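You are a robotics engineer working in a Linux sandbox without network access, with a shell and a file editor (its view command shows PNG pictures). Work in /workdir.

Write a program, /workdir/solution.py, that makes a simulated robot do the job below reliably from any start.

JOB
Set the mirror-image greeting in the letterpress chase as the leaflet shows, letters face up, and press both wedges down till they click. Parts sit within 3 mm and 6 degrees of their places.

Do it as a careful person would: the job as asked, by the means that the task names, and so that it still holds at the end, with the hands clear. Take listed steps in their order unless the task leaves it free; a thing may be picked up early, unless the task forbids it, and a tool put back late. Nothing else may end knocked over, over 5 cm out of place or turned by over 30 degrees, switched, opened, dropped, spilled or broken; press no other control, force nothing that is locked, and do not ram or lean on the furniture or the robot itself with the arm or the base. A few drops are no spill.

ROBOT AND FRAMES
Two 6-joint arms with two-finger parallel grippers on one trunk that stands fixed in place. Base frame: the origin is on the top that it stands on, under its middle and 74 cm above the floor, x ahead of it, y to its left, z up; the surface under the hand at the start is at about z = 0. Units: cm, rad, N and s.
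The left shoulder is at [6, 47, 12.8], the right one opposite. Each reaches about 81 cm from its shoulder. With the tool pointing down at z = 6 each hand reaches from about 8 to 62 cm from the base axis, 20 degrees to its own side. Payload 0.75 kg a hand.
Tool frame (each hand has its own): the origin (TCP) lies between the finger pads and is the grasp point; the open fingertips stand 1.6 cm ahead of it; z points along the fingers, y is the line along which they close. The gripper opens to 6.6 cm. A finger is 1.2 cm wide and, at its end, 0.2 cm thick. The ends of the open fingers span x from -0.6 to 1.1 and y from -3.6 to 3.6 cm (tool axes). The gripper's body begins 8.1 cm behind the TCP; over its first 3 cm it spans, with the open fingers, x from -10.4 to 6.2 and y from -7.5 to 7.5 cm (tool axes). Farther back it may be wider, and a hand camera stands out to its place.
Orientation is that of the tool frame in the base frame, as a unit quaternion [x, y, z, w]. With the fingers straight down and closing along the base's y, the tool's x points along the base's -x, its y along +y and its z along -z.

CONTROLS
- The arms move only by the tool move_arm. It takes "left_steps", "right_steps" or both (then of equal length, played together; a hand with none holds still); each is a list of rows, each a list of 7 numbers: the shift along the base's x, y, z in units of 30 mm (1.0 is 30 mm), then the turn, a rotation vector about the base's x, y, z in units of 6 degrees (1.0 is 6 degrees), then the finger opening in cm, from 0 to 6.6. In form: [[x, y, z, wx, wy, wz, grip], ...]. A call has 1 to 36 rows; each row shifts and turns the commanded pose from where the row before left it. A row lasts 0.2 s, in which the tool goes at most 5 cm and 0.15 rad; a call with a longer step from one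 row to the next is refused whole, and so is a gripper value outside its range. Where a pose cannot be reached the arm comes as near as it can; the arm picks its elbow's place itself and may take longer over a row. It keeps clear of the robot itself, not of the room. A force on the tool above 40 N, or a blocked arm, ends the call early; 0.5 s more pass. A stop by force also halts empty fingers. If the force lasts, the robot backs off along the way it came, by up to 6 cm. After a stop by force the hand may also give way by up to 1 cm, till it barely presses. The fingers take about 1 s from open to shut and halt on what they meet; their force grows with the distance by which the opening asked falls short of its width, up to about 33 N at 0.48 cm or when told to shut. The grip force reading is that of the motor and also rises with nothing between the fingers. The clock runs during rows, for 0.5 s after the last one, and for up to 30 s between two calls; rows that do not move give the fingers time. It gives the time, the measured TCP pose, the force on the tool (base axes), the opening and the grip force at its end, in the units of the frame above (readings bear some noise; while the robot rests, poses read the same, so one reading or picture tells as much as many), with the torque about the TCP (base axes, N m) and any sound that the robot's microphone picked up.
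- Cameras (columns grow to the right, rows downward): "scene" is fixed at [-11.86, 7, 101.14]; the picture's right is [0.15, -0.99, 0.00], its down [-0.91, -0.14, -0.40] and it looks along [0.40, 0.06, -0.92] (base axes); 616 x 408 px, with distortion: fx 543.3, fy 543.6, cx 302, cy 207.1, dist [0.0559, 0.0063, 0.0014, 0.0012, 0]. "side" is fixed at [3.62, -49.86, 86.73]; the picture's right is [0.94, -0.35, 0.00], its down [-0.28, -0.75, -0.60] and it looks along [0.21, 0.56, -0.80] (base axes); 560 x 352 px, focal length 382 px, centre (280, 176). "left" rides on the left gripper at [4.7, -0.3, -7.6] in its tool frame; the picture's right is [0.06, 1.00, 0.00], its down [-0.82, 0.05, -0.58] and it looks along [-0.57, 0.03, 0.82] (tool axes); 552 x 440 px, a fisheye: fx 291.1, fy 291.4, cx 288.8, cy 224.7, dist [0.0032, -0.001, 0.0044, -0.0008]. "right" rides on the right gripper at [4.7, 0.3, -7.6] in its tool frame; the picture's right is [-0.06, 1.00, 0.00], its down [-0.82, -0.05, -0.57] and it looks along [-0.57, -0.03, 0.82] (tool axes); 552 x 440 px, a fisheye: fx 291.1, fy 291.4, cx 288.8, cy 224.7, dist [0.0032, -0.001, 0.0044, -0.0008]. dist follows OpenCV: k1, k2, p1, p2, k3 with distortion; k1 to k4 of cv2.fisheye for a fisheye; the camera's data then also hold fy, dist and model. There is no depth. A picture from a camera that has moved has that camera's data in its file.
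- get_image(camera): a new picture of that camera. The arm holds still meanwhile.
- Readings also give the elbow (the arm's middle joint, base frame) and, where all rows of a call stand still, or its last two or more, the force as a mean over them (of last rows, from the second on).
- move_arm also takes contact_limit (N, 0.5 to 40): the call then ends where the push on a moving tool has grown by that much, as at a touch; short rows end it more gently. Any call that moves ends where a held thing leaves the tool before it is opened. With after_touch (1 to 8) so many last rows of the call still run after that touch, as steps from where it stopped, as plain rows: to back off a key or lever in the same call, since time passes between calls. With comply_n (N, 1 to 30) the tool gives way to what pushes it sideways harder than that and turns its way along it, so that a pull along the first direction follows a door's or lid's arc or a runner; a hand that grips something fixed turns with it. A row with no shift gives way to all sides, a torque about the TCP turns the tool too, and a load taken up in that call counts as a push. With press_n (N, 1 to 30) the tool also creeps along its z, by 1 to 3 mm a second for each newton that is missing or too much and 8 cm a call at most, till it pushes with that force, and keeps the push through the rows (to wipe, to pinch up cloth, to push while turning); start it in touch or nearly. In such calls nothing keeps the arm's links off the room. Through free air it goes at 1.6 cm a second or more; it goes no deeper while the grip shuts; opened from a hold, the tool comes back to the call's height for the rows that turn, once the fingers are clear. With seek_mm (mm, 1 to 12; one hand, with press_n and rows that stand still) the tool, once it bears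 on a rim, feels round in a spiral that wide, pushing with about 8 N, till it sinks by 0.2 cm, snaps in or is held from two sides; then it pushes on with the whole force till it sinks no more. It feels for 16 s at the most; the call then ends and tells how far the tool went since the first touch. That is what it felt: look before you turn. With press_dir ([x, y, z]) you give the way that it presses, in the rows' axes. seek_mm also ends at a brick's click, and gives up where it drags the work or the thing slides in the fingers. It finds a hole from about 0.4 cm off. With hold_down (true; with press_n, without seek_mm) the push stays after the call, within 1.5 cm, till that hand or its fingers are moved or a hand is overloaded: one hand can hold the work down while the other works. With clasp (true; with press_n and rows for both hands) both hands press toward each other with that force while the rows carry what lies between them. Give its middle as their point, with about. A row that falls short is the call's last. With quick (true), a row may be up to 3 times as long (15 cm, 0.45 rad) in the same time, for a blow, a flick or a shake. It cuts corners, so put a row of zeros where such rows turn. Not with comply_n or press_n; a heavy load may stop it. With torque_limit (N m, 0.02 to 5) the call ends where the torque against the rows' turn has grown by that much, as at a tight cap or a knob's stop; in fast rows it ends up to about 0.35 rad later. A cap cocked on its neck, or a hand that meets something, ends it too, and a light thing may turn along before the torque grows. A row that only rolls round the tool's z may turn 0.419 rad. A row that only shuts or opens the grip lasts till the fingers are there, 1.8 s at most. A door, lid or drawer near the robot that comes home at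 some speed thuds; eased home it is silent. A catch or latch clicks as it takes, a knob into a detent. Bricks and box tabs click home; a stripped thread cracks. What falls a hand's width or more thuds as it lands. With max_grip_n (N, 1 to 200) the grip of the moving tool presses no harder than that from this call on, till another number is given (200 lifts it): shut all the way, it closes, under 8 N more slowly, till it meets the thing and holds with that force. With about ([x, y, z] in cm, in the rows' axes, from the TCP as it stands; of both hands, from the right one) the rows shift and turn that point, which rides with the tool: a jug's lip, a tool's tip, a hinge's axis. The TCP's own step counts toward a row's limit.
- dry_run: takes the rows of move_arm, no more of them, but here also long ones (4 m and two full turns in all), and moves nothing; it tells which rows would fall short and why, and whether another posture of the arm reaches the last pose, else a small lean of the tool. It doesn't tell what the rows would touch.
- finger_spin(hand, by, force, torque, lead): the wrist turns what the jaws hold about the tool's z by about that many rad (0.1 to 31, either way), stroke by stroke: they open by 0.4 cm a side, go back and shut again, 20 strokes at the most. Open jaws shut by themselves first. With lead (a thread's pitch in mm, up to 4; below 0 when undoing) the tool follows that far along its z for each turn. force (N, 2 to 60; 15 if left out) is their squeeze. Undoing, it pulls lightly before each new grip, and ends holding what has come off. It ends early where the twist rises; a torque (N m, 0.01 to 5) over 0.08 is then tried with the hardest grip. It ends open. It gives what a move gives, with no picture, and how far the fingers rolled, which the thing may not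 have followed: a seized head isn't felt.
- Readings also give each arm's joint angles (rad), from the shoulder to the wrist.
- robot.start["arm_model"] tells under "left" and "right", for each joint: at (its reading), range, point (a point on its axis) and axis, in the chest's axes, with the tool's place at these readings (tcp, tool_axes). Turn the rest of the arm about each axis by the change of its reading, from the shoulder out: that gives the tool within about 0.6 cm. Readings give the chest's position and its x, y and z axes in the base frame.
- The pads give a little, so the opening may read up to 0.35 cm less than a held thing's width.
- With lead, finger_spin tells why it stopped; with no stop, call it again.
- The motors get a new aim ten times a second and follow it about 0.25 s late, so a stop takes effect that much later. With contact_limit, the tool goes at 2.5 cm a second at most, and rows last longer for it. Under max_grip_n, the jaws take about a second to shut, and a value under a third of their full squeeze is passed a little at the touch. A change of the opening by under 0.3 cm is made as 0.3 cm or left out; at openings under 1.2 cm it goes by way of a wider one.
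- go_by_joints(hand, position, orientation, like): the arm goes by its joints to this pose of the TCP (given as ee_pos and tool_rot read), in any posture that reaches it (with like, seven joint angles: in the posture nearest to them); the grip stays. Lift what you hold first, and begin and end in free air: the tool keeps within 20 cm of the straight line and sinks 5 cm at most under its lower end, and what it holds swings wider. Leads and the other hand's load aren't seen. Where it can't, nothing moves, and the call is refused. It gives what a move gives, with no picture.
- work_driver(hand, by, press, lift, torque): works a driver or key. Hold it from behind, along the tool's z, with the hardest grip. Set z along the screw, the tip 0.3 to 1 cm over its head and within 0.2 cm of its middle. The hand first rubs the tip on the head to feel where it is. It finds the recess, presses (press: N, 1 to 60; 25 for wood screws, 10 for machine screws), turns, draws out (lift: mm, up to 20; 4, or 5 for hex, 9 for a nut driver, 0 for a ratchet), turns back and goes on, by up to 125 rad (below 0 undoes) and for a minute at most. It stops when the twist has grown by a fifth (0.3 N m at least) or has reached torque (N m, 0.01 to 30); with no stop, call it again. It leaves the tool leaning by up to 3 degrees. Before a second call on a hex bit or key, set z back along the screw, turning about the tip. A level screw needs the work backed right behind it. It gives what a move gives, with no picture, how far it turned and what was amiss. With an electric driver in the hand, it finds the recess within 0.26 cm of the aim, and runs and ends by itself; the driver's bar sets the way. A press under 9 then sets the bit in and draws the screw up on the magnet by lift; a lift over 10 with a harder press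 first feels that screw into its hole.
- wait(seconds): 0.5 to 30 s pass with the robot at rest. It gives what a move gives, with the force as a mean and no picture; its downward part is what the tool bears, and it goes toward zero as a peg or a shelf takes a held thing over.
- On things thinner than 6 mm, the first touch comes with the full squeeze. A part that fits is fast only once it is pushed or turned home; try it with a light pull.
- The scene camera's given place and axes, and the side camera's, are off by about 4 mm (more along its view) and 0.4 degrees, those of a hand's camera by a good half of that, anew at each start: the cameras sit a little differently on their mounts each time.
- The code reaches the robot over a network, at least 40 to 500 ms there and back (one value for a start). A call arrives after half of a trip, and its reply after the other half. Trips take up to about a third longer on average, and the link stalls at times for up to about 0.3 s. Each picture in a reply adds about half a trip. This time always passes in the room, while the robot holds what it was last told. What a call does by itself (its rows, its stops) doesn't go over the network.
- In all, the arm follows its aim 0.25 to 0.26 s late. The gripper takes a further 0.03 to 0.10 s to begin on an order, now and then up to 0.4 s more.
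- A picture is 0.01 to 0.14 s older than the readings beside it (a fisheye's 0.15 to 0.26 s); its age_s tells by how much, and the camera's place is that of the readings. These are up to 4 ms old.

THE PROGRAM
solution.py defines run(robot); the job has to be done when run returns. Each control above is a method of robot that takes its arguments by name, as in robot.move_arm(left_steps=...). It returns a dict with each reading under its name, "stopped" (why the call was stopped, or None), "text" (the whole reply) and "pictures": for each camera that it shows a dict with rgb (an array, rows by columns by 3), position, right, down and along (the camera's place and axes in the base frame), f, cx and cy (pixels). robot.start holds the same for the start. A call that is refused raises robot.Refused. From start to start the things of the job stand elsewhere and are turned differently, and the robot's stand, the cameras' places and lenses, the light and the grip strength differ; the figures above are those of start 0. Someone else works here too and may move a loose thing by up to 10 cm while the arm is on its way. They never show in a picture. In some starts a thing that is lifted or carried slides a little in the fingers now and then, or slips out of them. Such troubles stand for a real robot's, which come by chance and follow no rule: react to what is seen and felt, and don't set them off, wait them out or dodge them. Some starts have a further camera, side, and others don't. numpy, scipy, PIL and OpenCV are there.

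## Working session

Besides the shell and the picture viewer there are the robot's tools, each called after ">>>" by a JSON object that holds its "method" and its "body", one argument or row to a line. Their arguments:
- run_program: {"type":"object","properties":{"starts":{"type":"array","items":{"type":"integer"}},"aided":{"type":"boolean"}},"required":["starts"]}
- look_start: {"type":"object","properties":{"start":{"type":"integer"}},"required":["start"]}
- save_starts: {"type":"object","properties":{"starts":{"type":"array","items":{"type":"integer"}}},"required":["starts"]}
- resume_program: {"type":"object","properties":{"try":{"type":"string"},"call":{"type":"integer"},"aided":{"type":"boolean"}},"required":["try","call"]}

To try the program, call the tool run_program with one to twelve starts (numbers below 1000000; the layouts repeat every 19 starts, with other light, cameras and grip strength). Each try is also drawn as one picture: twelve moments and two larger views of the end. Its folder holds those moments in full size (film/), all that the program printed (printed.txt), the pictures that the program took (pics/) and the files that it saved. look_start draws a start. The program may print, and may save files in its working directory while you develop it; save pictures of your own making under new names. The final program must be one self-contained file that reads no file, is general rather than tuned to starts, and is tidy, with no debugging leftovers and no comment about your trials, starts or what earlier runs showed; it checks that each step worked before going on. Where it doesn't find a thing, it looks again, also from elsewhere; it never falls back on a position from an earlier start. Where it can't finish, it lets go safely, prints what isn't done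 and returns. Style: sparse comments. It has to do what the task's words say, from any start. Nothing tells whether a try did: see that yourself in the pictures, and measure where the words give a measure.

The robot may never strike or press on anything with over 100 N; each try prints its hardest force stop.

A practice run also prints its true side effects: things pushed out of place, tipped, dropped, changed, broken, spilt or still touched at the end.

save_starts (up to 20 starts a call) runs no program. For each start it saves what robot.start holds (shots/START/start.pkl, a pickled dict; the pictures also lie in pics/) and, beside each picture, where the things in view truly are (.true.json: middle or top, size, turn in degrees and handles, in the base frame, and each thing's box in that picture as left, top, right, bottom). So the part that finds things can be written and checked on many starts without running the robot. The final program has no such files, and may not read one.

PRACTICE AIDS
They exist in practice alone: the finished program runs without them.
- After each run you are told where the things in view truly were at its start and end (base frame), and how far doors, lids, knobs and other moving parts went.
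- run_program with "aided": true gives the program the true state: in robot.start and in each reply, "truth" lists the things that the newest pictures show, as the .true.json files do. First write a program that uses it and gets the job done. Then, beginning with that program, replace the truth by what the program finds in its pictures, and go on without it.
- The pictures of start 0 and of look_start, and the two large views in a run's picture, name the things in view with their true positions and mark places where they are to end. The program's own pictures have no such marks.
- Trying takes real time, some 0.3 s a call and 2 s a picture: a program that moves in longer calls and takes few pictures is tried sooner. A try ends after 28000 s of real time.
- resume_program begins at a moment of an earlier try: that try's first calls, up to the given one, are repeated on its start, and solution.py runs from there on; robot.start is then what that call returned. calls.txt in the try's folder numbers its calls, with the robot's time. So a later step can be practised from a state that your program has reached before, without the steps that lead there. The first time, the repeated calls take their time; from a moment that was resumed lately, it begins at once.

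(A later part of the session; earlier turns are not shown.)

```bash
cd /workdir && cat src/arm.py && cat src/world.py
```

```text
# ---------------------------------------------------------------- the arms

MOVING_JOINTS = [0, 1, 3, 4, 5, 6]
JOINT_ERRORS = np.array([1.0, 0.8, 0.8, 2.5, 2.5, 3.5]) * DEG
JOINT_FRICTION = np.array([1.5, 5, 3.5, 3, 3, 3]) * 1e-3
PLAY = np.array([0.08, 0.08, 0.08, 0.3 * DEG, 0.3 * DEG, 0.3 * DEG])
MOUNT_ERRORS = np.array([0.25, 0.2, 0.3, 0.25 * DEG, 0.25 * DEG, 0.25 * DEG])
TIP = pose((0.44, 0, 1.56))
OPEN = 6.6
ROW_UNITS = np.array([3, 3, 3, 6 * DEG, 6 * DEG, 6 * DEG])


def tool_at(tip, yaw, lean=0.0):
    """Tool pose with the fingertips at tip, closing along the y of yaw, and leant about that line."""
    return pose(tip, Z * yaw) @ pose(w=Y * (np.pi + lean)) @ inv(TIP)


def tip_of(T):
    return (T @ TIP)[..., :3, 3]


def closing_yaw(T):
    return np.arctan2(-T[..., 0, 1], T[..., 1, 1])


def shifted(T, by):
    return pose(by) @ T


def raised(T, height):
    """The tool pose T with its fingertips no lower than height."""
    T = np.array(T)
    T[..., 2, 3] += np.maximum(height - tip_of(T)[..., 2], 0)
    return T


def difference(a, b):
    return np.r_[a[:3, 3] - b[:3, 3], rotvec(a[:3, :3] @ b[:3, :3].T)]


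def read_pose(reply, side):
    T = pose(reply[side + "_ee_pos"])
    T[:3, :3] = Rotation.from_quat(reply[side + "_tool_rot"]).as_matrix()
    return T


class Joints(Frame):
    """The tool where the readings put it once each joint's constant error is added."""

    def __init__(self, flt, parent, start, side):
        model = start["arm_model"][side]
        chest = from_axes(start["chest position"], np.transpose(start["chest axes"]))
        self.home = np.array(model["at"])[MOVING_JOINTS]
        self.pivots = apply(chest, model["point"])[MOVING_JOINTS]
        self.axes = unit(np.array(model["axis"]) @ chest[:3, :3].T)[MOVING_JOINTS]
        self.rest = chest @ from_axes(model["tcp"], np.transpose(model["tool_axes"]))
        self.error, self.q, self.reading = np.zeros(6), self.home, self.rest
        super().__init__(flt, parent, self.rest, JOINT_ERRORS)

    def forward(self, q):
        T, screws = np.eye(4), []
        for pivot, axis, angle in zip(self.pivots, self.axes, q - self.home):
            screws.append(np.r_[np.cross(apply(T, pivot), T[:3, :3] @ axis), T[:3, :3] @ axis])
            turn = pose(w=axis * angle)
            turn[:3, 3] = pivot - turn[:3, :3] @ pivot
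            T = T @ turn
        return T @ self.rest, np.array(screws).T

    def solve(self, goal, q):
        weight = np.array([1, 1, 1, 20, 20, 20])
        for _ in range(30):
            T, J = self.forward(q)
            miss = difference(goal, T) * weight
            if norm(miss) < 1e-3:
                break
            J[:3] += np.cross(J[3:].T, T[:3, 3]).T
            J *= weight[:, None]
            step = np.linalg.solve(J.T @ J + 0.3 * np.eye(6), J.T @ miss)
            q = q + step / max(1, np.abs(step).max() / 0.4)
        return q

    def nudge(self, step):
        self.error = self.error + step
        self.T = self.forward(self.q + self.error)[0] @ inv(self.forward(self.q)[0]) @ self.reading

    def own_twist(self):
        return self.forward(self.q + self.error)[1]


class Arm:
    def __init__(self, robot, flt, side):
        self.robot, self.side = robot, side
        self.base = Frame(flt, sd=[0.4, 0.4, 0.4, 0.002, 0.002, 0.002])
        self.joints = Joints(flt, self.base, robot.start, side)
        self.tool = Frame(flt, self.joints, sd=PLAY)
        self.command = read_pose(robot.start, side)
        self.mount = inv(self.command) @ camera_pose(robot.start["pictures"][side])
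        self.camera = Frame(flt, self.tool, self.mount, MOUNT_ERRORS)
        self.fingers = Fingers(flt, self.tool)
        self.shoulder, elbow, _, wrist = self.joints.pivots[1:5]
        self.links = norm(elbow - self.shoulder), norm(wrist - elbow), norm(self.joints.rest[:3, 3] - wrist)
        self.outward = np.sign(self.shoulder[1])
        self.grip, self.held, self.slack, self.calibrated = OPEN, None, np.zeros(6), False
        self.take(robot.start)

    def take(self, reply):
        self.reply, self.width = reply, reply[self.side + "_grip_width"]
        self.locate(read_pose(reply, self.side), np.array(reply[self.side + "_joint angles"])[MOVING_JOINTS])

    def locate(self, reading, q):
        joints = self.joints
        q = joints.solve(reading, q)
        keep = np.exp(-norm(q - joints.q) / 0.25)
        self.tool.loosen(PLAY * np.sqrt(1 - keep ** 2), keep)
        self.tool.T = pose(self.tool.T[:3, 3] * keep, rotvec(self.tool.T) * keep)
        self.slack = np.clip(self.slack + (q - joints.q) / 6e-4, -1, 1)
        joints.q, joints.reading = q, reading
        joints.nudge(0)

    @property
    def T(self):
        return self.tool.world()

    def wrist(self, T):
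        return T[..., :3, 3] - self.links[2] * T[..., :3, 2] - self.shoulder

    def heading(self, T):
        wrist = self.wrist(T)
        return np.arctan2(wrist[..., 1], wrist[..., 0])

    def roll(self, T):
        return wrap(closing_yaw(T) - self.heading(T))

    def strain(self, T):
        """Cost of poses: stretched out, rolled far, or with the elbow swung out beside the robot."""
        upper, fore, _ = self.links
        wrist, roll = self.wrist(T), np.abs(self.roll(T))
        flat, d = norm(wrist[..., :2]), norm(wrist)
        bend = np.arccos(np.clip((upper ** 2 + d ** 2 - fore ** 2) / (2 * upper * d), -1, 1))
        elbow = upper * np.cos(np.arctan2(wrist[..., 2], flat) + bend) * wrist[..., 1] / flat * self.outward
        cost = 0.15 * np.maximum(d - 55, 0) ** 2 + 6 * np.maximum(elbow - 1.2, 0) ** 2 + 0.1 * roll
        cost += np.maximum(roll / DEG - 150, 0) ** 2 / 50
        return cost + 1e3 * ((d < 14) | (d > upper + fore - 1.5) | (roll > 167 * DEG))

    def angles_for(self, T):
        """The joint readings at which the tool is truly at T."""
        joints = self.joints
        q = joints.q.copy()
        q[0] -= self.outward * (self.heading(T) - self.heading(joints.reading))
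        q[5] += self.outward * (self.roll(T) - self.roll(joints.reading))
        return joints.solve(inv(self.base.T) @ T @ inv(self.tool.T), q) - joints.error

    def path(self, a, b, count=None, pace=4.0):
        """Poses along the straight line from a to b, rolling the way that the wrist can."""
        yaws = [self.heading(T) + self.roll(T) for T in (a, b)]
        rests = [rot(-Z * yaw) @ T[:3, :3] for yaw, T in zip(yaws, (a, b))]
        tilt, turn, shift = rotvec(rests[1] @ rests[0].T), yaws[1] - yaws[0], b[:3, 3] - a[:3, 3]
        count = count or int(max(norm(shift) / pace, (abs(turn) + norm(tilt)) / 0.14)) + 1
        poses = np.array([pose(a[:3, 3] + shift * s, Z * (yaws[0] + turn * s)) @ pose(w=tilt * s)
                          for s in np.linspace(0, 1, count + 1)])
        poses[:, :3, :3] = poses[:, :3, :3] @ rests[0]
        return poses

    def rows(self, poses):
        return [[*map(float, difference(b, a) / ROW_UNITS), self.grip] for a, b in zip(poses, poses[1:])]

    def can_follow(self, poses):
        goals = [self.command] + [self.joints.forward(self.angles_for(T))[0] for T in poses]
        rows = [row for a, b in zip(goals, goals[1:]) for row in self.rows(self.path(a, b, 3))]
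        try:
            return "would fall short" not in self.robot.dry_run(**{self.side + "_steps": rows})["text"]
        except self.robot.Refused:
            return True

    def still(self, count):
        return [[0.0] * 6 + [self.grip]] * count

    def send(self, rows, command, **options):
        self.command = command
        for i in range(0, len(rows), 36):
            self.take(self.robot.move_arm(**{self.side + "_steps": rows[i:i + 36]}, **options))
            if self.reply["stopped"]:
                break
        if self.reply["stopped"] or norm(self.command[:3, 3] - self.joints.reading[:3, 3]) > 2.5:
            self.command, self.slack = self.joints.reading, np.zeros(6)
        return not self.reply["stopped"]

    def go(self, T, grip=None, pace=4.0, **options):
        """One move to T, carrying over the joints' sag and allowing for their friction."""
        self.grip = self.grip if grip is None else float(np.clip(grip, 0, OPEN))
        joints = self.joints
        q = self.angles_for(T)
        lag = joints.solve(self.command, joints.q) - joints.q
        lag += JOINT_FRICTION * (np.clip((q - joints.q) / 2e-3 + self.slack, -1, 1) - self.slack)
        command = joints.forward(q + lag * np.exp(-norm((q - joints.q)[:3]) / 2))[0]
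        return self.send(self.rows(self.path(self.command, command, pace=pace)) + self.still(1), command, **options)

    def settle(self, T, tolerance, tries=4, **options):
        """Repeat the move until the fingertips are within tolerance of where T puts them."""
        for _ in range(tries):
            miss = np.abs(difference(T @ TIP, self.T @ TIP))
            if max(norm(miss[:2]), miss[2] / 1.5, 5 * norm(miss[3:])) < tolerance:
                break
            if not self.go(T, **options):
                return False
        return True

    def set_grip(self, width):
        rows = 1 + int(abs(width - self.width) / 1.6)
        self.grip = float(np.clip(width, 0, OPEN))
        self.send(self.still(rows), self.command)


# ---------------------------------------------------------------- keeping track of things

SURE_OF_LUGS = 600


class World:
    """What is known of the chase, the parts and the arms, kept up to date from pictures."""

    def __init__(self, robot):
        self.robot, self.filter = robot, Filter()
        self.arms = [Arm(robot, self.filter, side) for side in ("left", "right")]
        self.chase = Chase(self.filter)
        self.parts = {name: Part(self.filter, name) for name in (*GLYPHS, *BARS, *WEDGES)}
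        self.spots, self.report, self.lug_votes = [], {}, 0.0

    def bodies(self):
        return [b for b in (self.chase, *self.parts.values()) if b.known]

    def picture(self, camera):
        return View(self.robot.get_image(camera=camera)["pictures"][camera])

    def look(self, arm):
        view = self.view = self.picture(arm.side)
        arm.locate(view.T @ inv(arm.mount), arm.joints.q)
        view.T = arm.camera.world()
        arm.fingers.open_to(arm.width, arm.held is None and arm.width > 1)
        for body in self.bodies():
            body.loosen(self.drift(body))
        bodies = self.bodies() + [arm.fingers]
        saved, guess = self.filter.save(), align(view, arm.camera, bodies)
        P, self.report = fit(view, arm.camera, bodies, guess)
        doubtful = [b for b in self.bodies() if self.doubt(b)]
        if doubtful:
            self.filter.restore(saved)
            P, self.report = fit(view, arm.camera, bodies, guess, doubtful)
        self.filter.P = P
        for body in doubtful:
            if self.doubt(body):
                self.recover(view, arm, body)
        if self.seen(self.chase) and self.lug_votes < SURE_OF_LUGS:
            self.turn_chase(view, arm)
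        self.detect(view, arm)

    def drift(self, body):
        if body.parent not in (None, self.chase):
            return [0.04, 0.02, 0.04, 0.5 * DEG, 1 * DEG, 0.5 * DEG]
        return level(0.02, 0.05) if body is self.chase else level(0.04, 0.6)

    def seen(self, body):
        expected, share = self.report.get(body, (0, 0))
        return body.known and expected >= 12 and share >= 0.55

    def doubt(self, body):
        return self.report[body][0] >= 12 and not self.seen(body)

    def refit(self, view, arm, body):
        """Fit one body afresh from where it has just been put; true if its edges are found there."""
        bodies = self.bodies() + [arm.fingers]
        saved = self.filter.save()
        P, report = fit(view, arm.camera, bodies, 0, [b for b in bodies if b is not body], (6, 4, 2))
        self.report[body] = report[body]
        if self.seen(body):
            self.filter.P = P
        else:
            self.filter.restore(saved)
        return self.seen(body)

    def recover(self, view, arm, body):
        """Search round a body that does not show where it was thought to be."""
        if norm(body.world()[:3, 3] - view.eye) > 33:
            return
        depth = view.render([b for b in self.bodies() if b is not body] + [arm.fingers])[0]
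        if body is self.chase:
            searches, sd = [flat_steps(12, 1, span(40, 5) * DEG), flat_steps(1, 0.25, span(5, 1) * DEG)], level(1, 3)
        else:
            searches, sd = [flat_steps(1.2, 0.2, span(24, 6) * DEG)], level(0.3, 5)
        before = T = body.world()
        for steps in searches:
            score, T = view.search(body, T, steps, depth)
        local = inv(body.parent.world()) if body.parent else np.eye(4)
        body.reset(body.parent, local @ T, sd)
        if score < 0.5 or not self.refit(view, arm, body):
            body.reset(body.parent, local @ before, sd)
            if body is not self.chase:
                self.lose(body)

    def lose(self, part):
        part.reset(None, part.world(), 0)
        part.known = False
        self.spots.insert(0, part.T[:3, 3])

    def turn_chase(self, view, arm):
        """The lugs tell which way round the chase lies."""
        chase, others = self.chase, self.bodies()[1:] + [arm.fingers]
        poses, shown = [chase.T, chase.T @ pose(w=Z * np.pi)], []
        for chase.T in poses:
            shown.append(view.render([chase] + others)[1])
        lugs = [(a == IRON) & (b == STEEL) for a, b in (shown, shown[::-1])]
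        bed = (shown[0] == STEEL) & (shown[1] == STEEL)
        if bed.any():
            dark = (view.light < 0.62 * np.median(view.light[bed])) - 0.5
            self.lug_votes += dark[lugs[0]].sum() - dark[lugs[1]].sum()
        chase.T, self.lug_votes = poses[int(self.lug_votes < 0)], abs(self.lug_votes)

    def detect(self, view, arm):
        """Name the patches that no known part explains, and note the rest as spots to look at."""
        depth, material = view.render(self.bodies() + [arm.fingers])
        for outline, mask, whole in view.blobs(material):
            spot = view.ground(outline.mean(0), 1.2)
            if norm(spot - view.eye) > 36:
                continue
            found = self.identify(view, outline, mask, depth) if whole else None
            if found:
                part, T = found
                part.reset(None, T, level(1.5, 8))
                part.known = True
                part.known = self.refit(view, arm, part)
            self.note(spot)

    def note(self, spot):
        if all(norm(spot - s) > 3 for s in self.spots):
            self.spots.append(spot)
        self.spots = [s for s in self.spots if not any(p.known and p.distance(s) < 1.3 for p in self.parts.values())]

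    def identify(self, view, outline, mask, depth):
        loose = [p for p in self.parts.values() if not p.known or p.parent is None and not self.seen(p)]
        orange = view.looks[ORANGE][mask].mean() > 0.6
        names = WEDGES if orange else ("first long bar", "short bar", "A")
        share, T, like = max(((*view.overlay(self.parts[n], outline, 0), self.parts[n]) for n in names), key=first)
        if share < 0.72:
            return None
        if like.material != WOOD:
            twins = [p for p in loose if (p.size == like.size).all() and share > 0.8]
            twins = [p for p in twins if not p.known or norm(p.T[:3, 3] - T[:3, 3]) < 12]
            return (min(twins, key=lambda p: p.known), T) if twins else None
        steps = flat_steps(0.2, 0.2, np.arange(0, 360, 10) * DEG)
        rough = sorted(((*view.search(self.parts[n], T, steps, depth), self.parts[n]) for n in GLYPHS), key=first)
        steps = flat_steps(0.16, 0.08, span(6, 3) * DEG)
        fine = sorted(((*view.search(p, T, steps, depth), p) for _, T, p in rough[-4:]), key=first)
        score, T, part = fine[-1]
        T = max((score, T), view.search(part, T @ pose(w=Z * np.pi), steps, depth), key=first)[1]
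        return (part, T) if score > 0.6 and score > fine[-2][0] + 0.08 and part in loose else None
```

```bash
cd /workdir && cat src/plan.py && cat src/job.py
```

```text
# ---------------------------------------------------------------- finding things and getting about

ROOM = np.arange(-20.0, 90), np.arange(-80.0, 80)
HAND = np.array([[-10.4, 3, -8.1], [-10.4, -3, -8.1], [-12.5, 0, -12], [6.2, 3, -8.1], [6.2, -3, -8.1],
                 [2, 7.5, -8.1], [2, -7.5, -8.1], [-4, 7.5, -8.1], [-4, -7.5, -8.1]])
TRAVEL = 6.5


class Stuck(Exception):
    pass


class Scout(World):
    """Moves the hands about clear of the room, and looks for things."""

    def __init__(self, robot):
        super().__init__(robot)
        self.room = np.full([len(axis) for axis in ROOM], -20, np.float32)
        self.parked, self.visited = set(), []

    def intrusion(self, points):
        """How far the points lie within what stands round the free part of the table."""
        return sample(self.room, points[..., 1::-1] - [ROOM[1][0], ROOM[0][0]])

    def cost(self, arm, T):
        hand = HAND @ np.swapaxes(T[..., :3, :3], -1, -2) + T[..., None, :3, 3]
        return arm.strain(T) + 0.7 * np.maximum(self.intrusion(hand).max(-1) + 1.5, 0) ** 2

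    def make_way(self, arm):
        for other in self.arms:
            if other is not arm and other not in self.parked:
                self.park(other)

    def travel(self, arm, goal, grip=None):
        self.make_way(arm)
        self.fly(arm, goal, grip)

    def fly(self, arm, goal, grip):
        """Lift, then go to goal; round by a point in the open if the straight way is tight."""
        self.parked.discard(arm)
        height = min(TRAVEL, tip_of(goal)[2])
        if tip_of(arm.T)[2] < height - 0.8:
            arm.go(raised(arm.T, height), pace=2)
        start, direct = arm.T, arm.path(arm.T, goal, 8)
        bearable = self.cost(arm, direct[[0, -1]]).max() + 1.5
        ways = [(self.cost(arm, direct).max(), [goal])]
        if ways[0][0] > bearable:
            for T, (x, y) in itertools.product(direct[::2], grid([22, 30, 38], arm.outward * np.array([2, 14, 26]))):
                via = shifted(T, [x - T[0, 3], y - T[1, 3], 0])
                worst = self.cost(arm, np.r_[arm.path(start, via, 5), arm.path(via, goal, 5)]).max()
                ways.append((max(worst, bearable) + 0.01 * norm(via[:3, 3] - T[:3, 3]), [via, goal]))
        for T in min(ways, key=first)[1]:
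            if not arm.go(T, grip):
                return

    def park(self, arm):
        tip = (31, 40, 19) if arm.outward > 0 else (23, -33, 25)
        self.fly(arm, tool_at(tip, -arm.outward * 20 * DEG), OPEN)
        self.parked.add(arm)

    def viewpoint(self, arm, point, height, roll=None):
        """The cost and the pose of a good view of a point."""
        back = unit((arm.shoulder - point) * [1, 1, 0])
        poses = np.array([tool_at([*(point + back * d)[:2], height], yaw, lean) for d in range(-8, 21, 4)
                          for yaw in np.arange(0, 360, 20) * DEG for lean in span(20, 20) * DEG])
        cameras = poses @ arm.mount
        ray = np.einsum("nji,nj->ni", cameras[:, :3, :3], point - cameras[:, :3, 3])
        aside = ray[:, :2] / np.maximum(ray[:, 2:], 1) - [0, -0.35]
        turn = arm.roll(poses) - (arm.roll(arm.T) if roll is None else roll)
        cost = self.cost(arm, poses) + norm(aside * [2.5, 7]) ** 2 + 0.15 * norm(ray)
        cost += np.abs(turn) * (0.3 if roll is None else 3) + 8 * (1 + poses[:, 2, 2])
        return cost.min(), poses[cost.argmin()]

    def inspect(self, point, height=12, arm=None, roll=None):
        views = [(*self.viewpoint(a, point, height, roll), a) for a in ([arm] if arm else self.arms)]
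        cost, T, arm = min(views, key=lambda v: v[0] + 4 * (v[2] in self.parked))
        if cost < 60:
            self.travel(arm, T, OPEN)
            self.look(arm)

    def overview(self):
        """Clear the scene camera's view; note the chase, the loose things and what stands round them."""
        for arm in self.arms:
            self.park(arm)
        view = self.picture("scene")
        depth = np.full(view.light.shape, 1e3, np.float32)
        score, T = view.search(self.chase, pose((32, 3, 0)), flat_steps(28, 1.3, np.arange(0, 180, 10) * DEG), depth)
        score, T = view.search(self.chase, T, flat_steps(1.2, 0.3, span(9, 1.5) * DEG), depth)
        if not self.chase.known or self.chase.distance(T[:3, 3]) > -4:
            self.chase.reset(None, T, level(1.2, 2.5))
            self.chase.known, self.lug_votes = True, 0.0
        cells = grid(*ROOM, [0])
        blocked = np.zeros(len(cells), bool)
        for view in (view, View(self.robot.start["pictures"]["scene"])):
            uv = view.project(cells)
            blocked |= view.inside(uv) & (sample(view.looks[STEEL], uv) > 0.5)
            for outline, _, _ in view.blobs(view.render([self.chase])[1]):
                self.note(view.ground(outline.mean(0), 1.2))
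        blocked &= (self.chase.distance(cells) > 2) & (cells[:, 0] > 8)
        blocked = ndimage.binary_opening(blocked.reshape(self.room.shape), disc(2))
        blocked = ndimage.binary_opening(ndimage.binary_closing(blocked, disc(2)), disc(4))
        blocked |= (norm(cells) < 3.5).reshape(blocked.shape)
        self.room = np.float32(ndimage.distance_transform_edt(blocked) - ndimage.distance_transform_edt(~blocked))

    def calibrate(self, arm):
        for height, roll in ((17, 0), (14, 80), (12, -60)):
            self.inspect(self.chase.T[:3, 3], height, arm, roll * DEG * arm.outward)

    def find(self, parts):
        """Look at the unexplained spots, then all over the table, until the parts are known."""
        sweep = [p for p in grid(np.arange(10, 60, 12), np.arange(-34, 50, 14), [1.2]) if self.intrusion(p) < 0]
        for attempt in range(3):
            visited = []
            while not all(p.known for p in parts):
                active = min(self.arms, key=lambda a: a in self.parked)
                spots = [s for s in self.spots + sweep * (attempt > 0)
                         if self.intrusion(s) < 2 and all(norm(s - v) > 2 for v in visited)]
                if not spots:
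                    break
                mine = lambda s: s[1] * active.outward > -6
                visited.append(min(spots, key=lambda s: norm(s - tip_of(active.T)) + 100 * (not mine(s))))
                self.inspect(visited[-1], (11, 14, 8)[attempt], roll=(None, None, 1.5)[attempt])
            else:
                return
            self.overview()
        raise Stuck("could not find: " + ", ".join(p.name for p in parts if not p.known))


# ---------------------------------------------------------------- the job

LEANS = span(24, 8) * DEG
GRIP_DEPTH = 0.75


def layout():
    """Each part's pose in the chase, in the leaflet's order, packed into the corner where the first line begins."""
    places, (left, y) = {}, (-INNER[0], INNER[1])
    for line, bar in zip(LINES, BARS):
        x = left
        for name in line:
            width = GLYPHS[name][0]
            places[name] = pose((x + width / 2, y - BLOCK_DEPTH / 2, BED))
            x += width
        y -= BLOCK_DEPTH + BAR_SIDE
        places[bar] = pose((left + BARS[bar] / 2, y + BAR_SIDE / 2, BED))
    x = left + BARS["first long bar"] + BAR_SIDE
    places["short bar"] = pose((x - BAR_SIDE / 2, INNER[1] - BARS["short bar"] / 2, BED), Z * np.pi / 2)
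    places["long wedge"] = pose(((LUGS[0][1][0] + LUGS[1][0][0]) / 2, (y - INNER[1]) / 2, BED))
    places["short wedge"] = pose(((x + INNER[0]) / 2, (LUGS[2][1][1] + LUGS[3][0][1]) / 2, BED), Z * np.pi / 2)
    return places


PLACES = layout()


def grips(part, crosswise):
    """Tool poses in the part's frame: closing across its y, and if allowed its x."""
    turns = range(4) if crosswise and part.size[0] < 5 else (0, 2)
    return np.array([tool_at((0, 0, part.size[2] - GRIP_DEPTH), k * np.pi / 2, lean) for k in turns for lean in LEANS])


def gripped_width(part, grip):
    return part.size[np.abs(grip[:3, 1]).argmax()]


def lean_of(T):
    return np.arccos(np.clip(-T[..., 2, 2], -1, 1))


class Job(Scout):
    def __init__(self, robot):
        super().__init__(robot)
        self.clicked = set()

    def run(self):
        self.overview()
        for arm in self.arms[::-1]:
            self.calibrate(arm)
        self.find(list(self.parts.values()))
        for name in PLACES:
            self.set(self.parts[name])
        for name in WEDGES:
            self.press(self.parts[name])
        self.inspect(self.chase.T[:3, 3])
        for arm in self.arms:
            self.park(arm)

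    def set(self, part):
        for _ in range(6):
            if part.known and part.parent is self.chase:
                self.tidy(part)
                return
            self.find([part])
            self.move(part)
        raise Stuck("could not set the " + part.name)

    # ---- choosing how

    def grip_costs(self, arm, part, T, options):
        """Cost of holding the part at each of the poses T in each of the ways."""
        tools = T[..., None, :, :] @ options
        return np.maximum(self.cost(arm, tools), self.cost(arm, raised(tools, TRAVEL))) + 6 * lean_of(options) ** 2

    def crowding(self, part, options):
        tools = part.world() @ options
        reach = np.array([gripped_width(part, g) for g in options])[:, None] / 2
        fingers = np.array([tip_of(tools) + s * (reach + out) * tools[:, :3, 1] + side * tools[:, :3, 0]
                            for s in (1, -1) for out in (0.4, 1.1) for side in (-0.6, 0.6)])
        gap = np.min([b.distance(fingers).min(0) for b in self.bodies() if b is not part], axis=0)
        return 40 * np.clip(0.2 - gap, 0, 1)

    def homes(self, part):
        return np.array([PLACES[part.name] @ pose(w=Z * a) for a in np.arange(0, 6, part.period)])

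    def free_poses(self, part):
        points = grid(np.arange(12, 50, 3), np.arange(-24, 28, 3), [0])
        room = np.min([b.distance(points) for b in self.bodies() if b is not part]
                      + [norm(points - s) - 2 for s in self.spots] + [-self.intrusion(points) - 2], axis=0)
        points = points[room > min(part.size[:2].max() / 2 + 2.8, room.max() - 0.5)]
        return np.array([pose(p, Z * a) for p in points for a in np.arange(0, 360, 30) * DEG])

    def plans(self, part):
        """Ways to take the part to its place, or else to a spot on the table from where that is easier."""
        straight, any_way = grips(part, False), grips(part, True)
        homes = self.homes(part)
        plans, into = [], {}
        for arm in self.arms:
            into[arm] = self.grip_costs(arm, part, self.chase.T @ homes, straight)
            total = into[arm] + self.grip_costs(arm, part, part.world(), straight) + self.crowding(part, straight)
            plans += [(c + (arm in self.parked), arm, straight[j], self.chase, homes[i])
                      for (i, j), c in np.ndenumerate(total)]
        if min(map(first, plans)) > 8:
            stops = self.free_poses(part)
            onward = np.min([(self.grip_costs(a, part, stops, straight) + into[a].min(0)).min(1) for a in self.arms], 0)
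            for arm in self.arms:
                total = (self.grip_costs(arm, part, stops, any_way) + onward[:, None] + 7
                         + self.grip_costs(arm, part, part.world(), any_way) + self.crowding(part, any_way))
                plans += [(total[i, j], arm, any_way[j], None, stops[i]) for j, i in enumerate(total.argmin(0))]
        return sorted(plans, key=first)

    def move(self, part):
        for cost, arm, grip, parent, goal in self.plans(part)[:8]:
            ends = part.world() @ grip, (parent.T @ goal if parent else goal) @ grip
            self.make_way(arm)
            if cost < 1e3 and arm.can_follow([T for end in ends for T in (raised(end, TRAVEL), end, raised(end, TRAVEL))]):
                break
        else:
            raise Stuck("cannot reach the " + part.name)
        if self.pick(arm, part, grip):
            if parent:
                self.insert(arm, part, goal)
            else:
                self.put_down(arm, part, goal)

    # ---- handling

    def pick(self, arm, part, grip):
        width, planned = gripped_width(part, grip), part.world()
        self.travel(arm, raised(planned @ grip, TRAVEL), width + 2)
        for height in (part.size[2] + 1.0, 0):
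            self.look(arm)
            change = difference(part.world(), planned)
            if not self.seen(part) or norm(change[:3]) > 2 or norm(change[3:]) > 0.25:
                return False
            arm.settle(raised(part.world() @ grip, height), 0.12 if height == 0 else 0.3, 3, pace=1.5)
        self.look(arm)
        if not self.seen(part):
            return False
        arm.settle(part.world() @ grip, 0.15, 2)
        arm.set_grip(0)
        if not -0.45 < arm.width - width < 0.2:
            arm.set_grip(width + 2)
            return False
        held = inv(arm.T) @ part.world()
        across = np.abs(held[1, :3]).argmax()
        held[:3, :3] = rot(np.cross(held[:3, across], Y) * np.sign(held[1, across])) @ held[:3, :3]
        held[1, 3] = 0
        part.reset(arm.tool, held, [0.15, 0.1, 0.15, 2 * DEG, 3 * DEG, 2 * DEG])
        arm.held = part
        arm.go(raised(arm.T, TRAVEL), pace=1.5)
        return self.holds(arm)

    def holds(self, arm):
        part = arm.held
        self.look(arm)
        if part.known and arm.width > part.size.min() - 0.5:
            return True
        arm.held = None
        self.lose(part)
        return False

    def bring(self, arm, goal, tolerance, tries=3):
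        """Move the held part to a pose."""
        return arm.settle(goal @ inv(arm.held.T), tolerance, tries, pace=1.2)

    def release(self, arm, parent, spread):
        part = arm.held
        T = inv(parent.T) @ part.world() if parent else part.world()
        arm.set_grip(arm.width + spread)
        arm.held = None
        part.reset(parent, pose((*T[:2, 3], BED if parent else 0), Z * yaw_of(T)), level(0.2, 3))
        if parent and part.name in WEDGES:
            part.T[2, 3] = T[2, 3]
            part.loosen([0, 0, 0.3, 3 * DEG, 3 * DEG, 0])
        arm.go(raised(arm.T, TRAVEL), pace=1.2)
        self.look(arm)

    def put_down(self, arm, part, goal):
        self.travel(arm, raised(goal @ inv(part.T), TRAVEL))
        if self.holds(arm):
            self.bring(arm, shifted(goal, Z), 0.4)
            self.bring(arm, goal, 0.12)
            self.release(arm, None, 2)

    def insert(self, arm, part, home):
        """Lower the part a little way off its place, and slide it up against what is there already."""
        def at(x, y, z):
            return self.chase.T @ shifted(home, (x, y, z))

        lift = 0.3 if part.name in LINES[1] else 0.08
        if part.name in GLYPHS:
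            aside, snug, spread = (0.45, -0.4), (-0.1, 0.1), 1.5
        elif part.name == "short bar":
            aside, snug, spread = (1.0, -0.45), (1.0, 0.05), 0.7
        elif part.name in BARS:
            aside, snug, spread = (0.45, -1.05), (-0.05, -1.05), 0.7
        else:
            aside, snug, spread, lift = (0, 0), (0, 0), 1.2, 0.4
        self.travel(arm, raised(at(*aside, 0) @ inv(part.T), TRAVEL))
        for height, tolerance in ((2.7, 0.15), (2.4, 0.08), (lift, 0.12)):
            if not self.holds(arm):
                return
            self.bring(arm, at(*aside, height), tolerance)
        if not self.holds(arm):
            return
        self.bring(arm, at(*snug, lift), 0.05, 3)
        if self.holds(arm):
            self.release(arm, self.chase, spread)

    def pusher(self, tip, yaws):
        """The hand and the pose for putting the shut fingertips at a point."""
        options = np.array([tool_at(tip, yaw, lean) for yaw in yaws for lean in LEANS])
        costs = [self.grip_costs(arm, None, np.eye(4), options) + (arm in self.parked) for arm in self.arms]
        i, j = np.unravel_index(np.argmin(costs), np.shape(costs))
        return self.arms[i], options[j]

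    def tidy(self, part):
        if part.name in BARS:
            self.shove(part, -X if part.name == "short bar" else Y)

    def shove(self, part, way):
        """Push the part along an axis of the chase with the flat of the shut fingers until it is home."""
        half = np.abs(PLACES[part.name][:3, :3] @ part.size) @ np.abs(way) / 2
        height = BED + part.size[2] - 0.7

        def tip(T, back):
            return apply(self.chase.T, [*(T[:3, 3] - way * (half + back))[:2], height])

        yaw = yaw_of(self.chase.T) + np.arctan2(-way[0], way[1])
        arm, tool = self.pusher(tip(part.T, 0.7), (yaw, yaw + np.pi))

        def at(T, back):
            return shifted(tool, tip(T, back) - tip_of(tool))

        self.travel(arm, raised(tool, TRAVEL - 1), 0)
        for level_, tolerance in ((3.6, 0.15), (0, 0.12)):
            self.look(arm)
            arm.settle(raised(at(part.T, 0.75), level_), tolerance, 3, pace=1.2)
        home = part.T.copy()
        home[:3, 3] += way * (way @ (PLACES[part.name] - part.T)[:3, 3])
        for _ in range(4):
            arm.go(at(home, 0.2), pace=0.5)
            self.look(arm)
            if way @ (home - part.T)[:3, 3] < 0.08:
                break
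        arm.go(shifted(arm.T, self.chase.T[:3, :3] @ way * -0.2 + Z * 4), pace=1.2)
        self.look(arm)

    def press(self, part):
        top = apply(part.world(), Z * part.size[2])
        arm, tool = self.pusher(top, yaw_of(part.world()) + np.arange(4) * np.pi / 2)
        self.travel(arm, raised(tool, TRAVEL), 0)
        self.look(arm)
        arm.settle(shifted(tool, Z * 0.5), 0.15, pace=1.2)
        self.look(arm)
        for force in (5, 15, 28):
            arm.send(arm.still(10), arm.command, press_n=force, press_dir=[0, 0, -1])
            part.loosen([0.1, 0.1, 0.3, 0.03, 0.03, 0.03])
            self.look(arm)
        arm.command = arm.joints.reading
        arm.go(raised(arm.T, TRAVEL), pace=1.2)
        self.look(arm)


def run(robot):
    try:
        Job(robot).run()
    except Stuck as why:
        print("Not done:", why)
```

```bash
cd /workdir && cat src/devtail.py && cat src/exp_ident.py && cat devtools.py && cat tools_mont.py && cat b1.py && cat c1.py && ls runs && head -c 1500 src/glyphs.py
```

```text
# ======== development wrapper
import time as _time, pickle as _pickle, traceback as _tb, functools as _ft
np.set_printoptions(suppress=True, precision=2, linewidth=200)
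_S = dict(n=0, pic=0, truth={}, log=None, job=None, t=0, rec=[])
def _abbr(n): return {'first long bar':'b1','second long bar':'b2','short bar':'b3','long wedge':'w1','short wedge':'w2','heart':'he','flower':'fl','chase':'ch','fingers':'fi'}.get(n,n)
def _log(*a):
    _S['log'].write(' '.join(str(x) for x in a) + '\n'); _S['log'].flush()
def _v(x, f='%.2f'): return '(' + ' '.join(f % a for a in x) + ')'
class _Robot:
    def __init__(s, r): s._r = r; s.start = r.start; s.Refused = r.Refused
    def __getattr__(s, name):
        f = getattr(s._r, name)
        def call(**k):
            r = f(**k); _S['n'] += 1
            _S['t'] = r.get('time_s', _S['t'])
            if r.get('truth'): _S['truth'] = r['truth']
            odd = [x for x in r['text'].split('\n') if not x.startswith(('left_', 'right_', 'chest', 'time', 'truth', 'hardest', 'stops so', 'left joints', 'right joints', 'every row'))] if name != 'get_image' else []
            if odd: _log('   #%d %s says: %s' % (_S['n'], name, ' | '.join(odd)[:400]))
            return r
        return call
def _true(b):
    best = None
    for t in _S['truth']:
        n = t['name'].replace('type letter ', '').replace(' block', '').replace('letterpress ', '').replace(' ornament', '').replace(' spacing', '').replace(' locking', '')
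        n = n.upper() if len(n) == 1 else n
        if n == b.name or n == 'long bar' and 'long bar' in b.name:
            T = pose((*t['centre'][:2], t['foot_top_z'][0]), Z * (t['yaw'] + (90 if n == 'short wedge' else 0)) * DEG)
            if best is None or norm(T[:3, 3] - b.world()[:3, 3]) < norm(best[0][:3, 3] - b.world()[:3, 3]): best = T, t
    return best
def _rel(j, p):
    T = inv(j.chase.T) @ p.world(); H = PLACES[p.name]
    o = '%s est%s y%.1f t%.1f' % (_abbr(p.name), _v((T - H)[:3, 3]), wrap(yaw_of(T) - yaw_of(H), p.period) / DEG, np.arccos(min(1, T[2, 2])) / DEG)
    a, c = _true(p), _true(j.chase)
    if a and c:
        T = inv(c[0]) @ a[0]; o += ' true%s y%.0f t%.0f' % (_v((T - H)[:3, 3]), wrap(yaw_of(T) - yaw_of(H), p.period) / DEG, a[1]['tilt'])
    return o
def _overlay(w, a, s=1.5):
    v = w.view; e = v.edges(w.bodies() + [a.fingers]); off, good = v.match(e, 2)
    im = cv2.resize(((v.image[..., ::-1].clip(0, 2) / 2) ** .75 * 255).astype(np.uint8), None, fx=s, fy=s, interpolation=cv2.INTER_CUBIC)
    for u, o, g, b in zip(e['uv'], off, good, e['bold'] | e['relief']):
        if b: cv2.circle(im, tuple(np.round((u + .5) * s - .5).astype(int)), 1, (0, 255, 0) if g > .3 and abs(o) < 1.3 else (0, 0, 255) if g <= .3 else (255, 0, 255), -1)
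    cv2.putText(im, str(_S['n']), (5, 25), 0, .8, (0, 255, 255), 2)
    return im
def _wrap(cls, name, after=None, before=None):
    f = getattr(cls, name, None)
    if f is None: return
    @_ft.wraps(f)
    def g(self, *a, **k):
        c = before(self, *a, **k) if before else None
        r = f(self, *a, **k)
        if after: after(self, r, c, *a, **k)
        return r
    setattr(cls, name, g)
def _looked(w, r, before, arm, *a, **k):
    now = set(w.bodies()); p = arm.held or _S.get('part')
    o = '  #%d look %s' % (_S['n'], arm.side[0]) + ''.join(' %s:%d/%.2f' % (_abbr(b.name), *v) for b, v in w.report.items() if b is p or v[0] >= 12 and (v[1] < .65 or b is w.chase))
    if now - before: o += ' +' + ','.join(_abbr(b.name) for b in now - before)
    if before - now: o += ' LOST ' + ','.join(_abbr(b.name) for b in before - now)
    if p and p.known:
        if w.chase.distance(p.world()[:3, 3]) < 0: o += ' ' + _rel(w, p)
        if arm.held or w.chase.distance(p.world()[:3, 3]) > 0: o += ' tip-in-part' + _v(apply(inv(p.world()), tip_of(arm.T))) + ' lean%.1f' % (lean_of(inv(p.world()) @ arm.T) / DEG)
    _log(o); cv2.imwrite('v%04d.jpg' % _S['n'], _overlay(w, arm), [1, 85])
def _went(arm, r, c, T, *a, **k):
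    d = difference(arm.T @ TIP, T @ TIP)
    if _S.get('part') and _S['job'].chase.known: d[:3] = d[:3] @ _S['job'].chase.T[:3, :3]
    _log('  #%d go %s %s miss%s %s w%.2f F%s' % (_S['n'], arm.side[0], _v(tip_of(T), '%.1f'), _v(d[:3]), _v(d[3:] / DEG, '%.1f'), arm.width, _v(arm.reply[arm.side + '_contact_force'], '%.0f')))
def _step(name):
    def f(j, *a, **k):
        o = []
        for x in a:
            if isinstance(x, Part): _S['part'] = x; o.append(_abbr(x.name))
            elif isinstance(x, Arm): o.append(x.side)
            elif isinstance(x, np.ndarray) and x.shape == (4, 4): o.append(_v(x[:3, 3], '%.1f') + ('lean%.0f yaw%.0f' % (lean_of(x) / DEG, closing_yaw(x) / DEG) if x[2, 2] < 0 else ''))
            elif isinstance(x, np.ndarray): o.append(_v(x, '%.1f'))
            elif isinstance(x, list): o.append(len(x))
        _S['step'] = name
        _log('#%d t%.0f %s' % (_S['n'], _S['t'], name.upper()), *o)
    return f
_wrap(World, 'look', _looked, lambda w, *a, **k: set(w.bodies()))
_wrap(Arm, 'go', _went)
_wrap(Arm, 'send', lambda a, r, c, rows, *x, **k: _S['rec'].append((_S['n'], a.side, a.joints.solve(a.command, a.joints.q), a.joints.q, np.r_[a.reply[a.side + '_contact_force'], a.reply[a.side + '_ft_torque']], tip_of(a.T), len(rows), a.held is not None, _S.get('step'))))
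_wrap(Arm, 'set_grip', lambda arm, r, c, w: _log('  #%d grip %.1f -> %.2f f%.0f' % (_S['n'], w, arm.width, arm.reply[arm.side + '_gripper_force'])))
_wrap(Job, 'plans', lambda j, r, c, *a, **k: _log('  plans', [(round(float(p[0]), 1), p[1].side[0], 'in' if p[3] else 'relay') for p in r[:3]]))
for _n in ('overview', 'find', 'pick', 'insert', 'put_down', 'release', 'shove', 'press', 'park', 'inspect', 'right', 'check', 'extract', 'nudge', 'seat'): _wrap(Job, _n, None, _step(_n))
_wrap(Job, '__init__', lambda j, *a: _S.update(job=j))
_run = run
def run(robot):
    _S.update(log=open('log.txt', 'w'), n=0, rec=[], part=None, truth={}); t0 = _time.time()
    try: _run(_Robot(robot))
    except Exception: _log(_tb.format_exc()); print(_tb.format_exc()[-600:])
    j = _S['job']; _pickle.dump(_S['rec'], open('rec.pkl', 'wb'))
    for p in j.parts.values():
        if p.known: _log('END', _rel(j, p))
    print('calls %d sim %.0f real %.0f cpu %.0f' % (_S['n'], _S['t'], _time.time() - t0, _time.process_time()))
import pickle
def run(robot):
    j=Job(robot); rec=[]
    for a in j.arms: j.park(a)
    for a in j.arms:
        for tip,yaw,lean in (((34,-2*a.outward,7),-a.outward*20,0),((18,8*a.outward,7),-a.outward*150,10)):
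            j.travel(a,tool_at(tip,yaw*DEG,lean*DEG))
            q0=a.joints.solve(a.command,a.joints.q); amp=np.array([.5,1.6,1,1,1,1])*1e-3*[1,-1,-1,1,1,1]
            def to(q,n=1,still=1,tag=''):
                c=a.joints.forward(q)[0]; a.send(a.rows(a.path(a.command,c,n))+a.still(still),c)
                rec.append((a.side,tag,q-q0,a.joints.q-q0,np.array(a.reply[a.side+'_joint angles'])[MOVING_JOINTS]-q0,a.reply[a.side+'_contact_force']))
            to(q0,tag='start')
            for k in list(range(4,25,4)): to(q0+amp*k,tag='up')
            for _ in range(2): to(q0+amp*24,1,9,'wait')
            for k in list(range(20,-21,-4)): to(q0+amp*k,tag='down')
            to(q0-amp*20,1,9,'wait')
            for k,n in ((20,2),(-20,2),(20,5),(-20,5),(20,12),(-20,12)): to(q0+amp*k,n,1,'jump%d'%n)
    pickle.dump(rec,open('rec.pkl','wb'))
from core import *
np.set_printoptions(suppress=True,precision=2,linewidth=190)
def abbr(n): return {'first long bar':'b1','second long bar':'b2','short bar':'b3','long wedge':'w1','short wedge':'w2','heart':'he','flower':'fl','chase':'ch','fingers':'fi'}.get(n,n)
def truth_poses(tr):
    out=[]
    for t in tr:
        n=t['name'].replace('type letter ','').replace(' block','').replace('letterpress ','').replace(' ornament','').replace(' spacing','').replace(' locking','')
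        n=n.upper() if len(n)==1 else n
        out.append((n,pose((*t['centre'][:2],t['foot_top_z'][0]),Z*(t['yaw']+(90 if n=='short wedge' else 0))*DEG),t))
    return out
def truth_of(b,tt):
    c=[x for x in tt if x[0]==b.name or x[0]=='long bar' and 'long bar' in b.name]
    return min(c,key=lambda x:norm(x[1][:3,3]-b.world()[:3,3])) if c else None
def errors(w,tt,dp=0,da=0):
    o=[]
    for b in w.bodies():
        t=truth_of(b,tt)
        if t is None: continue
        T=b.world(); d=T[:3,3]-t[1][:3,3]; a=wrap(yaw_of(T)-yaw_of(t[1]),getattr(b,'period',2*np.pi))/DEG
        if norm(d[:2])>dp or abs(a)>da: o.append('%s(%.1f %.1f %.0f)'%(abbr(b.name),d[0],d[1],a))
    return ' '.join(o)
def overlay(w,a,s=1.5,view=None):
    v=view or w.view; e=v.edges(w.bodies()+[a.fingers]); off,good=v.match(e,2)
    im=cv2.resize((v.image[...,::-1]*130).clip(0,255).astype(np.uint8),None,fx=s,fy=s,interpolation=cv2.INTER_CUBIC)
    for u,o,g,b in zip(e['uv'],off,good,e['bold']|e['relief']):
        if b: cv2.circle(im,tuple(np.round((u+.5)*s-.5).astype(int)),1,(0,255,0) if g>.3 and abs(o)<1.3 else (0,0,255) if g<=.3 else (255,0,255),-1)
    return im
import cv2, numpy as np, sys, glob
def mont(ims, cols, scale=1.0):
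    ims=[cv2.resize(i,None,fx=scale,fy=scale,interpolation=cv2.INTER_CUBIC if scale>1 else cv2.INTER_AREA) for i in ims]
    h=max(i.shape[0] for i in ims); w=max(i.shape[1] for i in ims)
    rows=(len(ims)+cols-1)//cols
    out=np.zeros((rows*h,cols*w,3),np.uint8)
    for k,i in enumerate(ims):
        if i.ndim==2: i=np.dstack([i]*3)
        out[(k//cols)*h:(k//cols)*h+i.shape[0],(k%cols)*w:(k%cols)*w+i.shape[1]]=i
    return out
if __name__=='__main__':
    ims=[]
    for a in sys.argv[1:]:
        if not a.isdigit(): run=a; continue
        ims.append(cv2.imread('runs/%s/v%04d.jpg'%(run,int(a)))[:430])
    cv2.imwrite('tmp/a.png',mont(ims,2,.85))
import sys,time,pickle,os
os.environ['OMP_NUM_THREADS']='1';os.environ['OPENBLAS_NUM_THREADS']='1'
os.system('./build.sh')
from core import *
from devtools import *
from tools_mont import mont
SHOW=eval(sys.argv[2]) if len(sys.argv)>2 else ();ims=[]
for s in sys.argv[1].split(','):
    sh={};votes=[];res={}
    L=pickle.load(open(f'runs/003_start{s}/log.pkl','rb')); st=L[0][1]
    class R:
        start=st
        def get_image(self,camera): return self.r
    rb=R(); w=World(rb); last=st; truth={}
    for k,(tag,r) in enumerate(L[1:]):
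        if tag[0]!='pic':
            for a in w.arms: a.take(r)
            continue
        rb.r=r; tt=truth_poses(r['truth'])
        if tag[1]=='scene':
            v=w.picture('scene'); depth=np.full(v.light.shape,1e3,np.float32); c=w.chase
            sc,T=v.search(c,pose((32,3,0)),flat_steps(26,1.3,np.arange(0,180,10)*DEG),depth)
            sc,T=v.search(c,T,flat_steps(1.2,.3,span(9,1.5)*DEG),depth); c.reset(None,T,level(1.2,2.5)); c.known=True; continue
        a=w.arms[tag[1]=='right']; t0=time.time(); before=set(w.bodies()); w.look(a)
        if k in SHOW: ims.append(overlay(w,a))
        ch=[abbr(b.name) for b in before-set(w.bodies())]
        if ch: print(k,'lost',ch)
        for b,v in w.report.items():
            if v[0]>=12: sh.setdefault('L' if b.name in GLYPHS else abbr(b.name)[0],[]).append(v[1])
        votes.append(w.lug_votes)
        v=w.view
        for aa,bb,rel,m,g,cl in zip(v.e['a'],v.e['b'],v.e['relief'],v.miss,v.good,v.e['clean']):
            if g>.3 and cl and aa!=bb: res.setdefault((min(aa,bb),max(aa,bb)),[]).append(m*np.sign(bb-aa))
    print(s,len(w.bodies()),errors(w,tt,.8,2.5),'votes',np.array(votes[:8]),{k:np.percentile(v,[3,20,50]) for k,v in sh.items()})
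    print(' '.join('%d%d:%d %.2f %.2f'%(*k,len(v),np.median(v),np.median(np.abs(v))) for k,v in sorted(res.items()) if len(v)>60))
if ims: cv2.imwrite('tmp/a.png',mont(ims,2))
import pickle,numpy as np,sys
np.set_printoptions(suppress=True,precision=1,linewidth=200)
R=pickle.load(open(f'runs/{sys.argv[1]}/rec.pkl','rb')); a,b=map(int,sys.argv[2:4]); prev={}
f=lambda v,k='%6.1f':''.join(k%x for x in np.clip(v,-99,99))
for n,side,qc,q,F,tip,nr,held,step in R:
    if side in prev and a<=n<=b:
        pc,pq=prev[side]; print(n,side[0],'%2d'%nr,'dc',f((qc-pc)*1e3),' dq',f((q-pq)*1e3),' lag',f((qc-q)*1e3))
    prev[side]=qc,q
002_start0
003_start0
003_start12
003_start17
003_start9
004_start0
005_start0
005_start9
006_start0
006_start4
006_start9
007_start0
007_start9
GLYPHS = {
    "K": (2.71,
          "-99,135 -107,123 -104,107 -68,83 -33,45 -27,30 -33,7 -101,-93 -122,-108 -123,-127 -112,-133 -56,-134 "
          "12,-38 26,-29 34,-39 33,-80 13,-108 10,-127 23,-136 94,-137 118,-133 124,-124 124,-110 120,-103 "
          "100,-93 98,-83 98,51 101,82 125,110 124,128 113,134 24,134 13,118 13,109 19,95 35,78 33,53 26,45 "
          "-25,95 -26,120 -31,133"),
    "N": (2.48,
          "108,130 45,131 32,125 -33,25 -53,4 -60,13 -61,94 -36,113 -36,124 -41,130 -101,128 -110,122 -110,111 "
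          "-89,89 -89,-117 -82,-127 -67,-127 -57,-120 5,-20 42,31 51,18 52,-88 49,-98 29,-111 27,-121 37,-129 "
          "99,-129 111,-123 109,-110 94,-104 85,-92 85,91 92,103 109,113"),
    "A": (2.37,
          "17,133 -16,132 -26,123 -87,-86 -108,-116 -100,-131 -47,-137 -20,-133 -15,-114 -28,-90 -22,-70 "
          "-13,-59 43,-57 53,-68 57,-94 39,-117 46,-133 91,-137 103,-129 105,-115 83,-84 29,108 / 19,31 29,-1 "
          "19,-13 1,-14 -5,-7 -1,18 7,29"),
    "H": (2.62,
          "-114,128 -120,112 -101,97 -96,87 -97,-90 -120,-111 -118,-125 -108,-130 -14,-129 -8,-121 -9,-109 "
          "-26,-97 -32,-87 -30,-32 -17,-23 13,-23 30,-31 33,-77 29,-94 9,-109 11,-126 18,-131 114,-128 120,-112 "
          "101,-97 96,-87 97,90 120,111 118,125 108,130 14,129 8,121 9,109 26,97 32,87 30,32 17,23 -13,23 "
          "-30,31 -33,77 -29,94 -9,109 -11,126 -18,131"),
    "T": (2.0,
          "-82,130 -88,120 -89,58 -83,51 -68,56 -63,81 -51,93 -43,95 -31,89 -27,77 -27,
```

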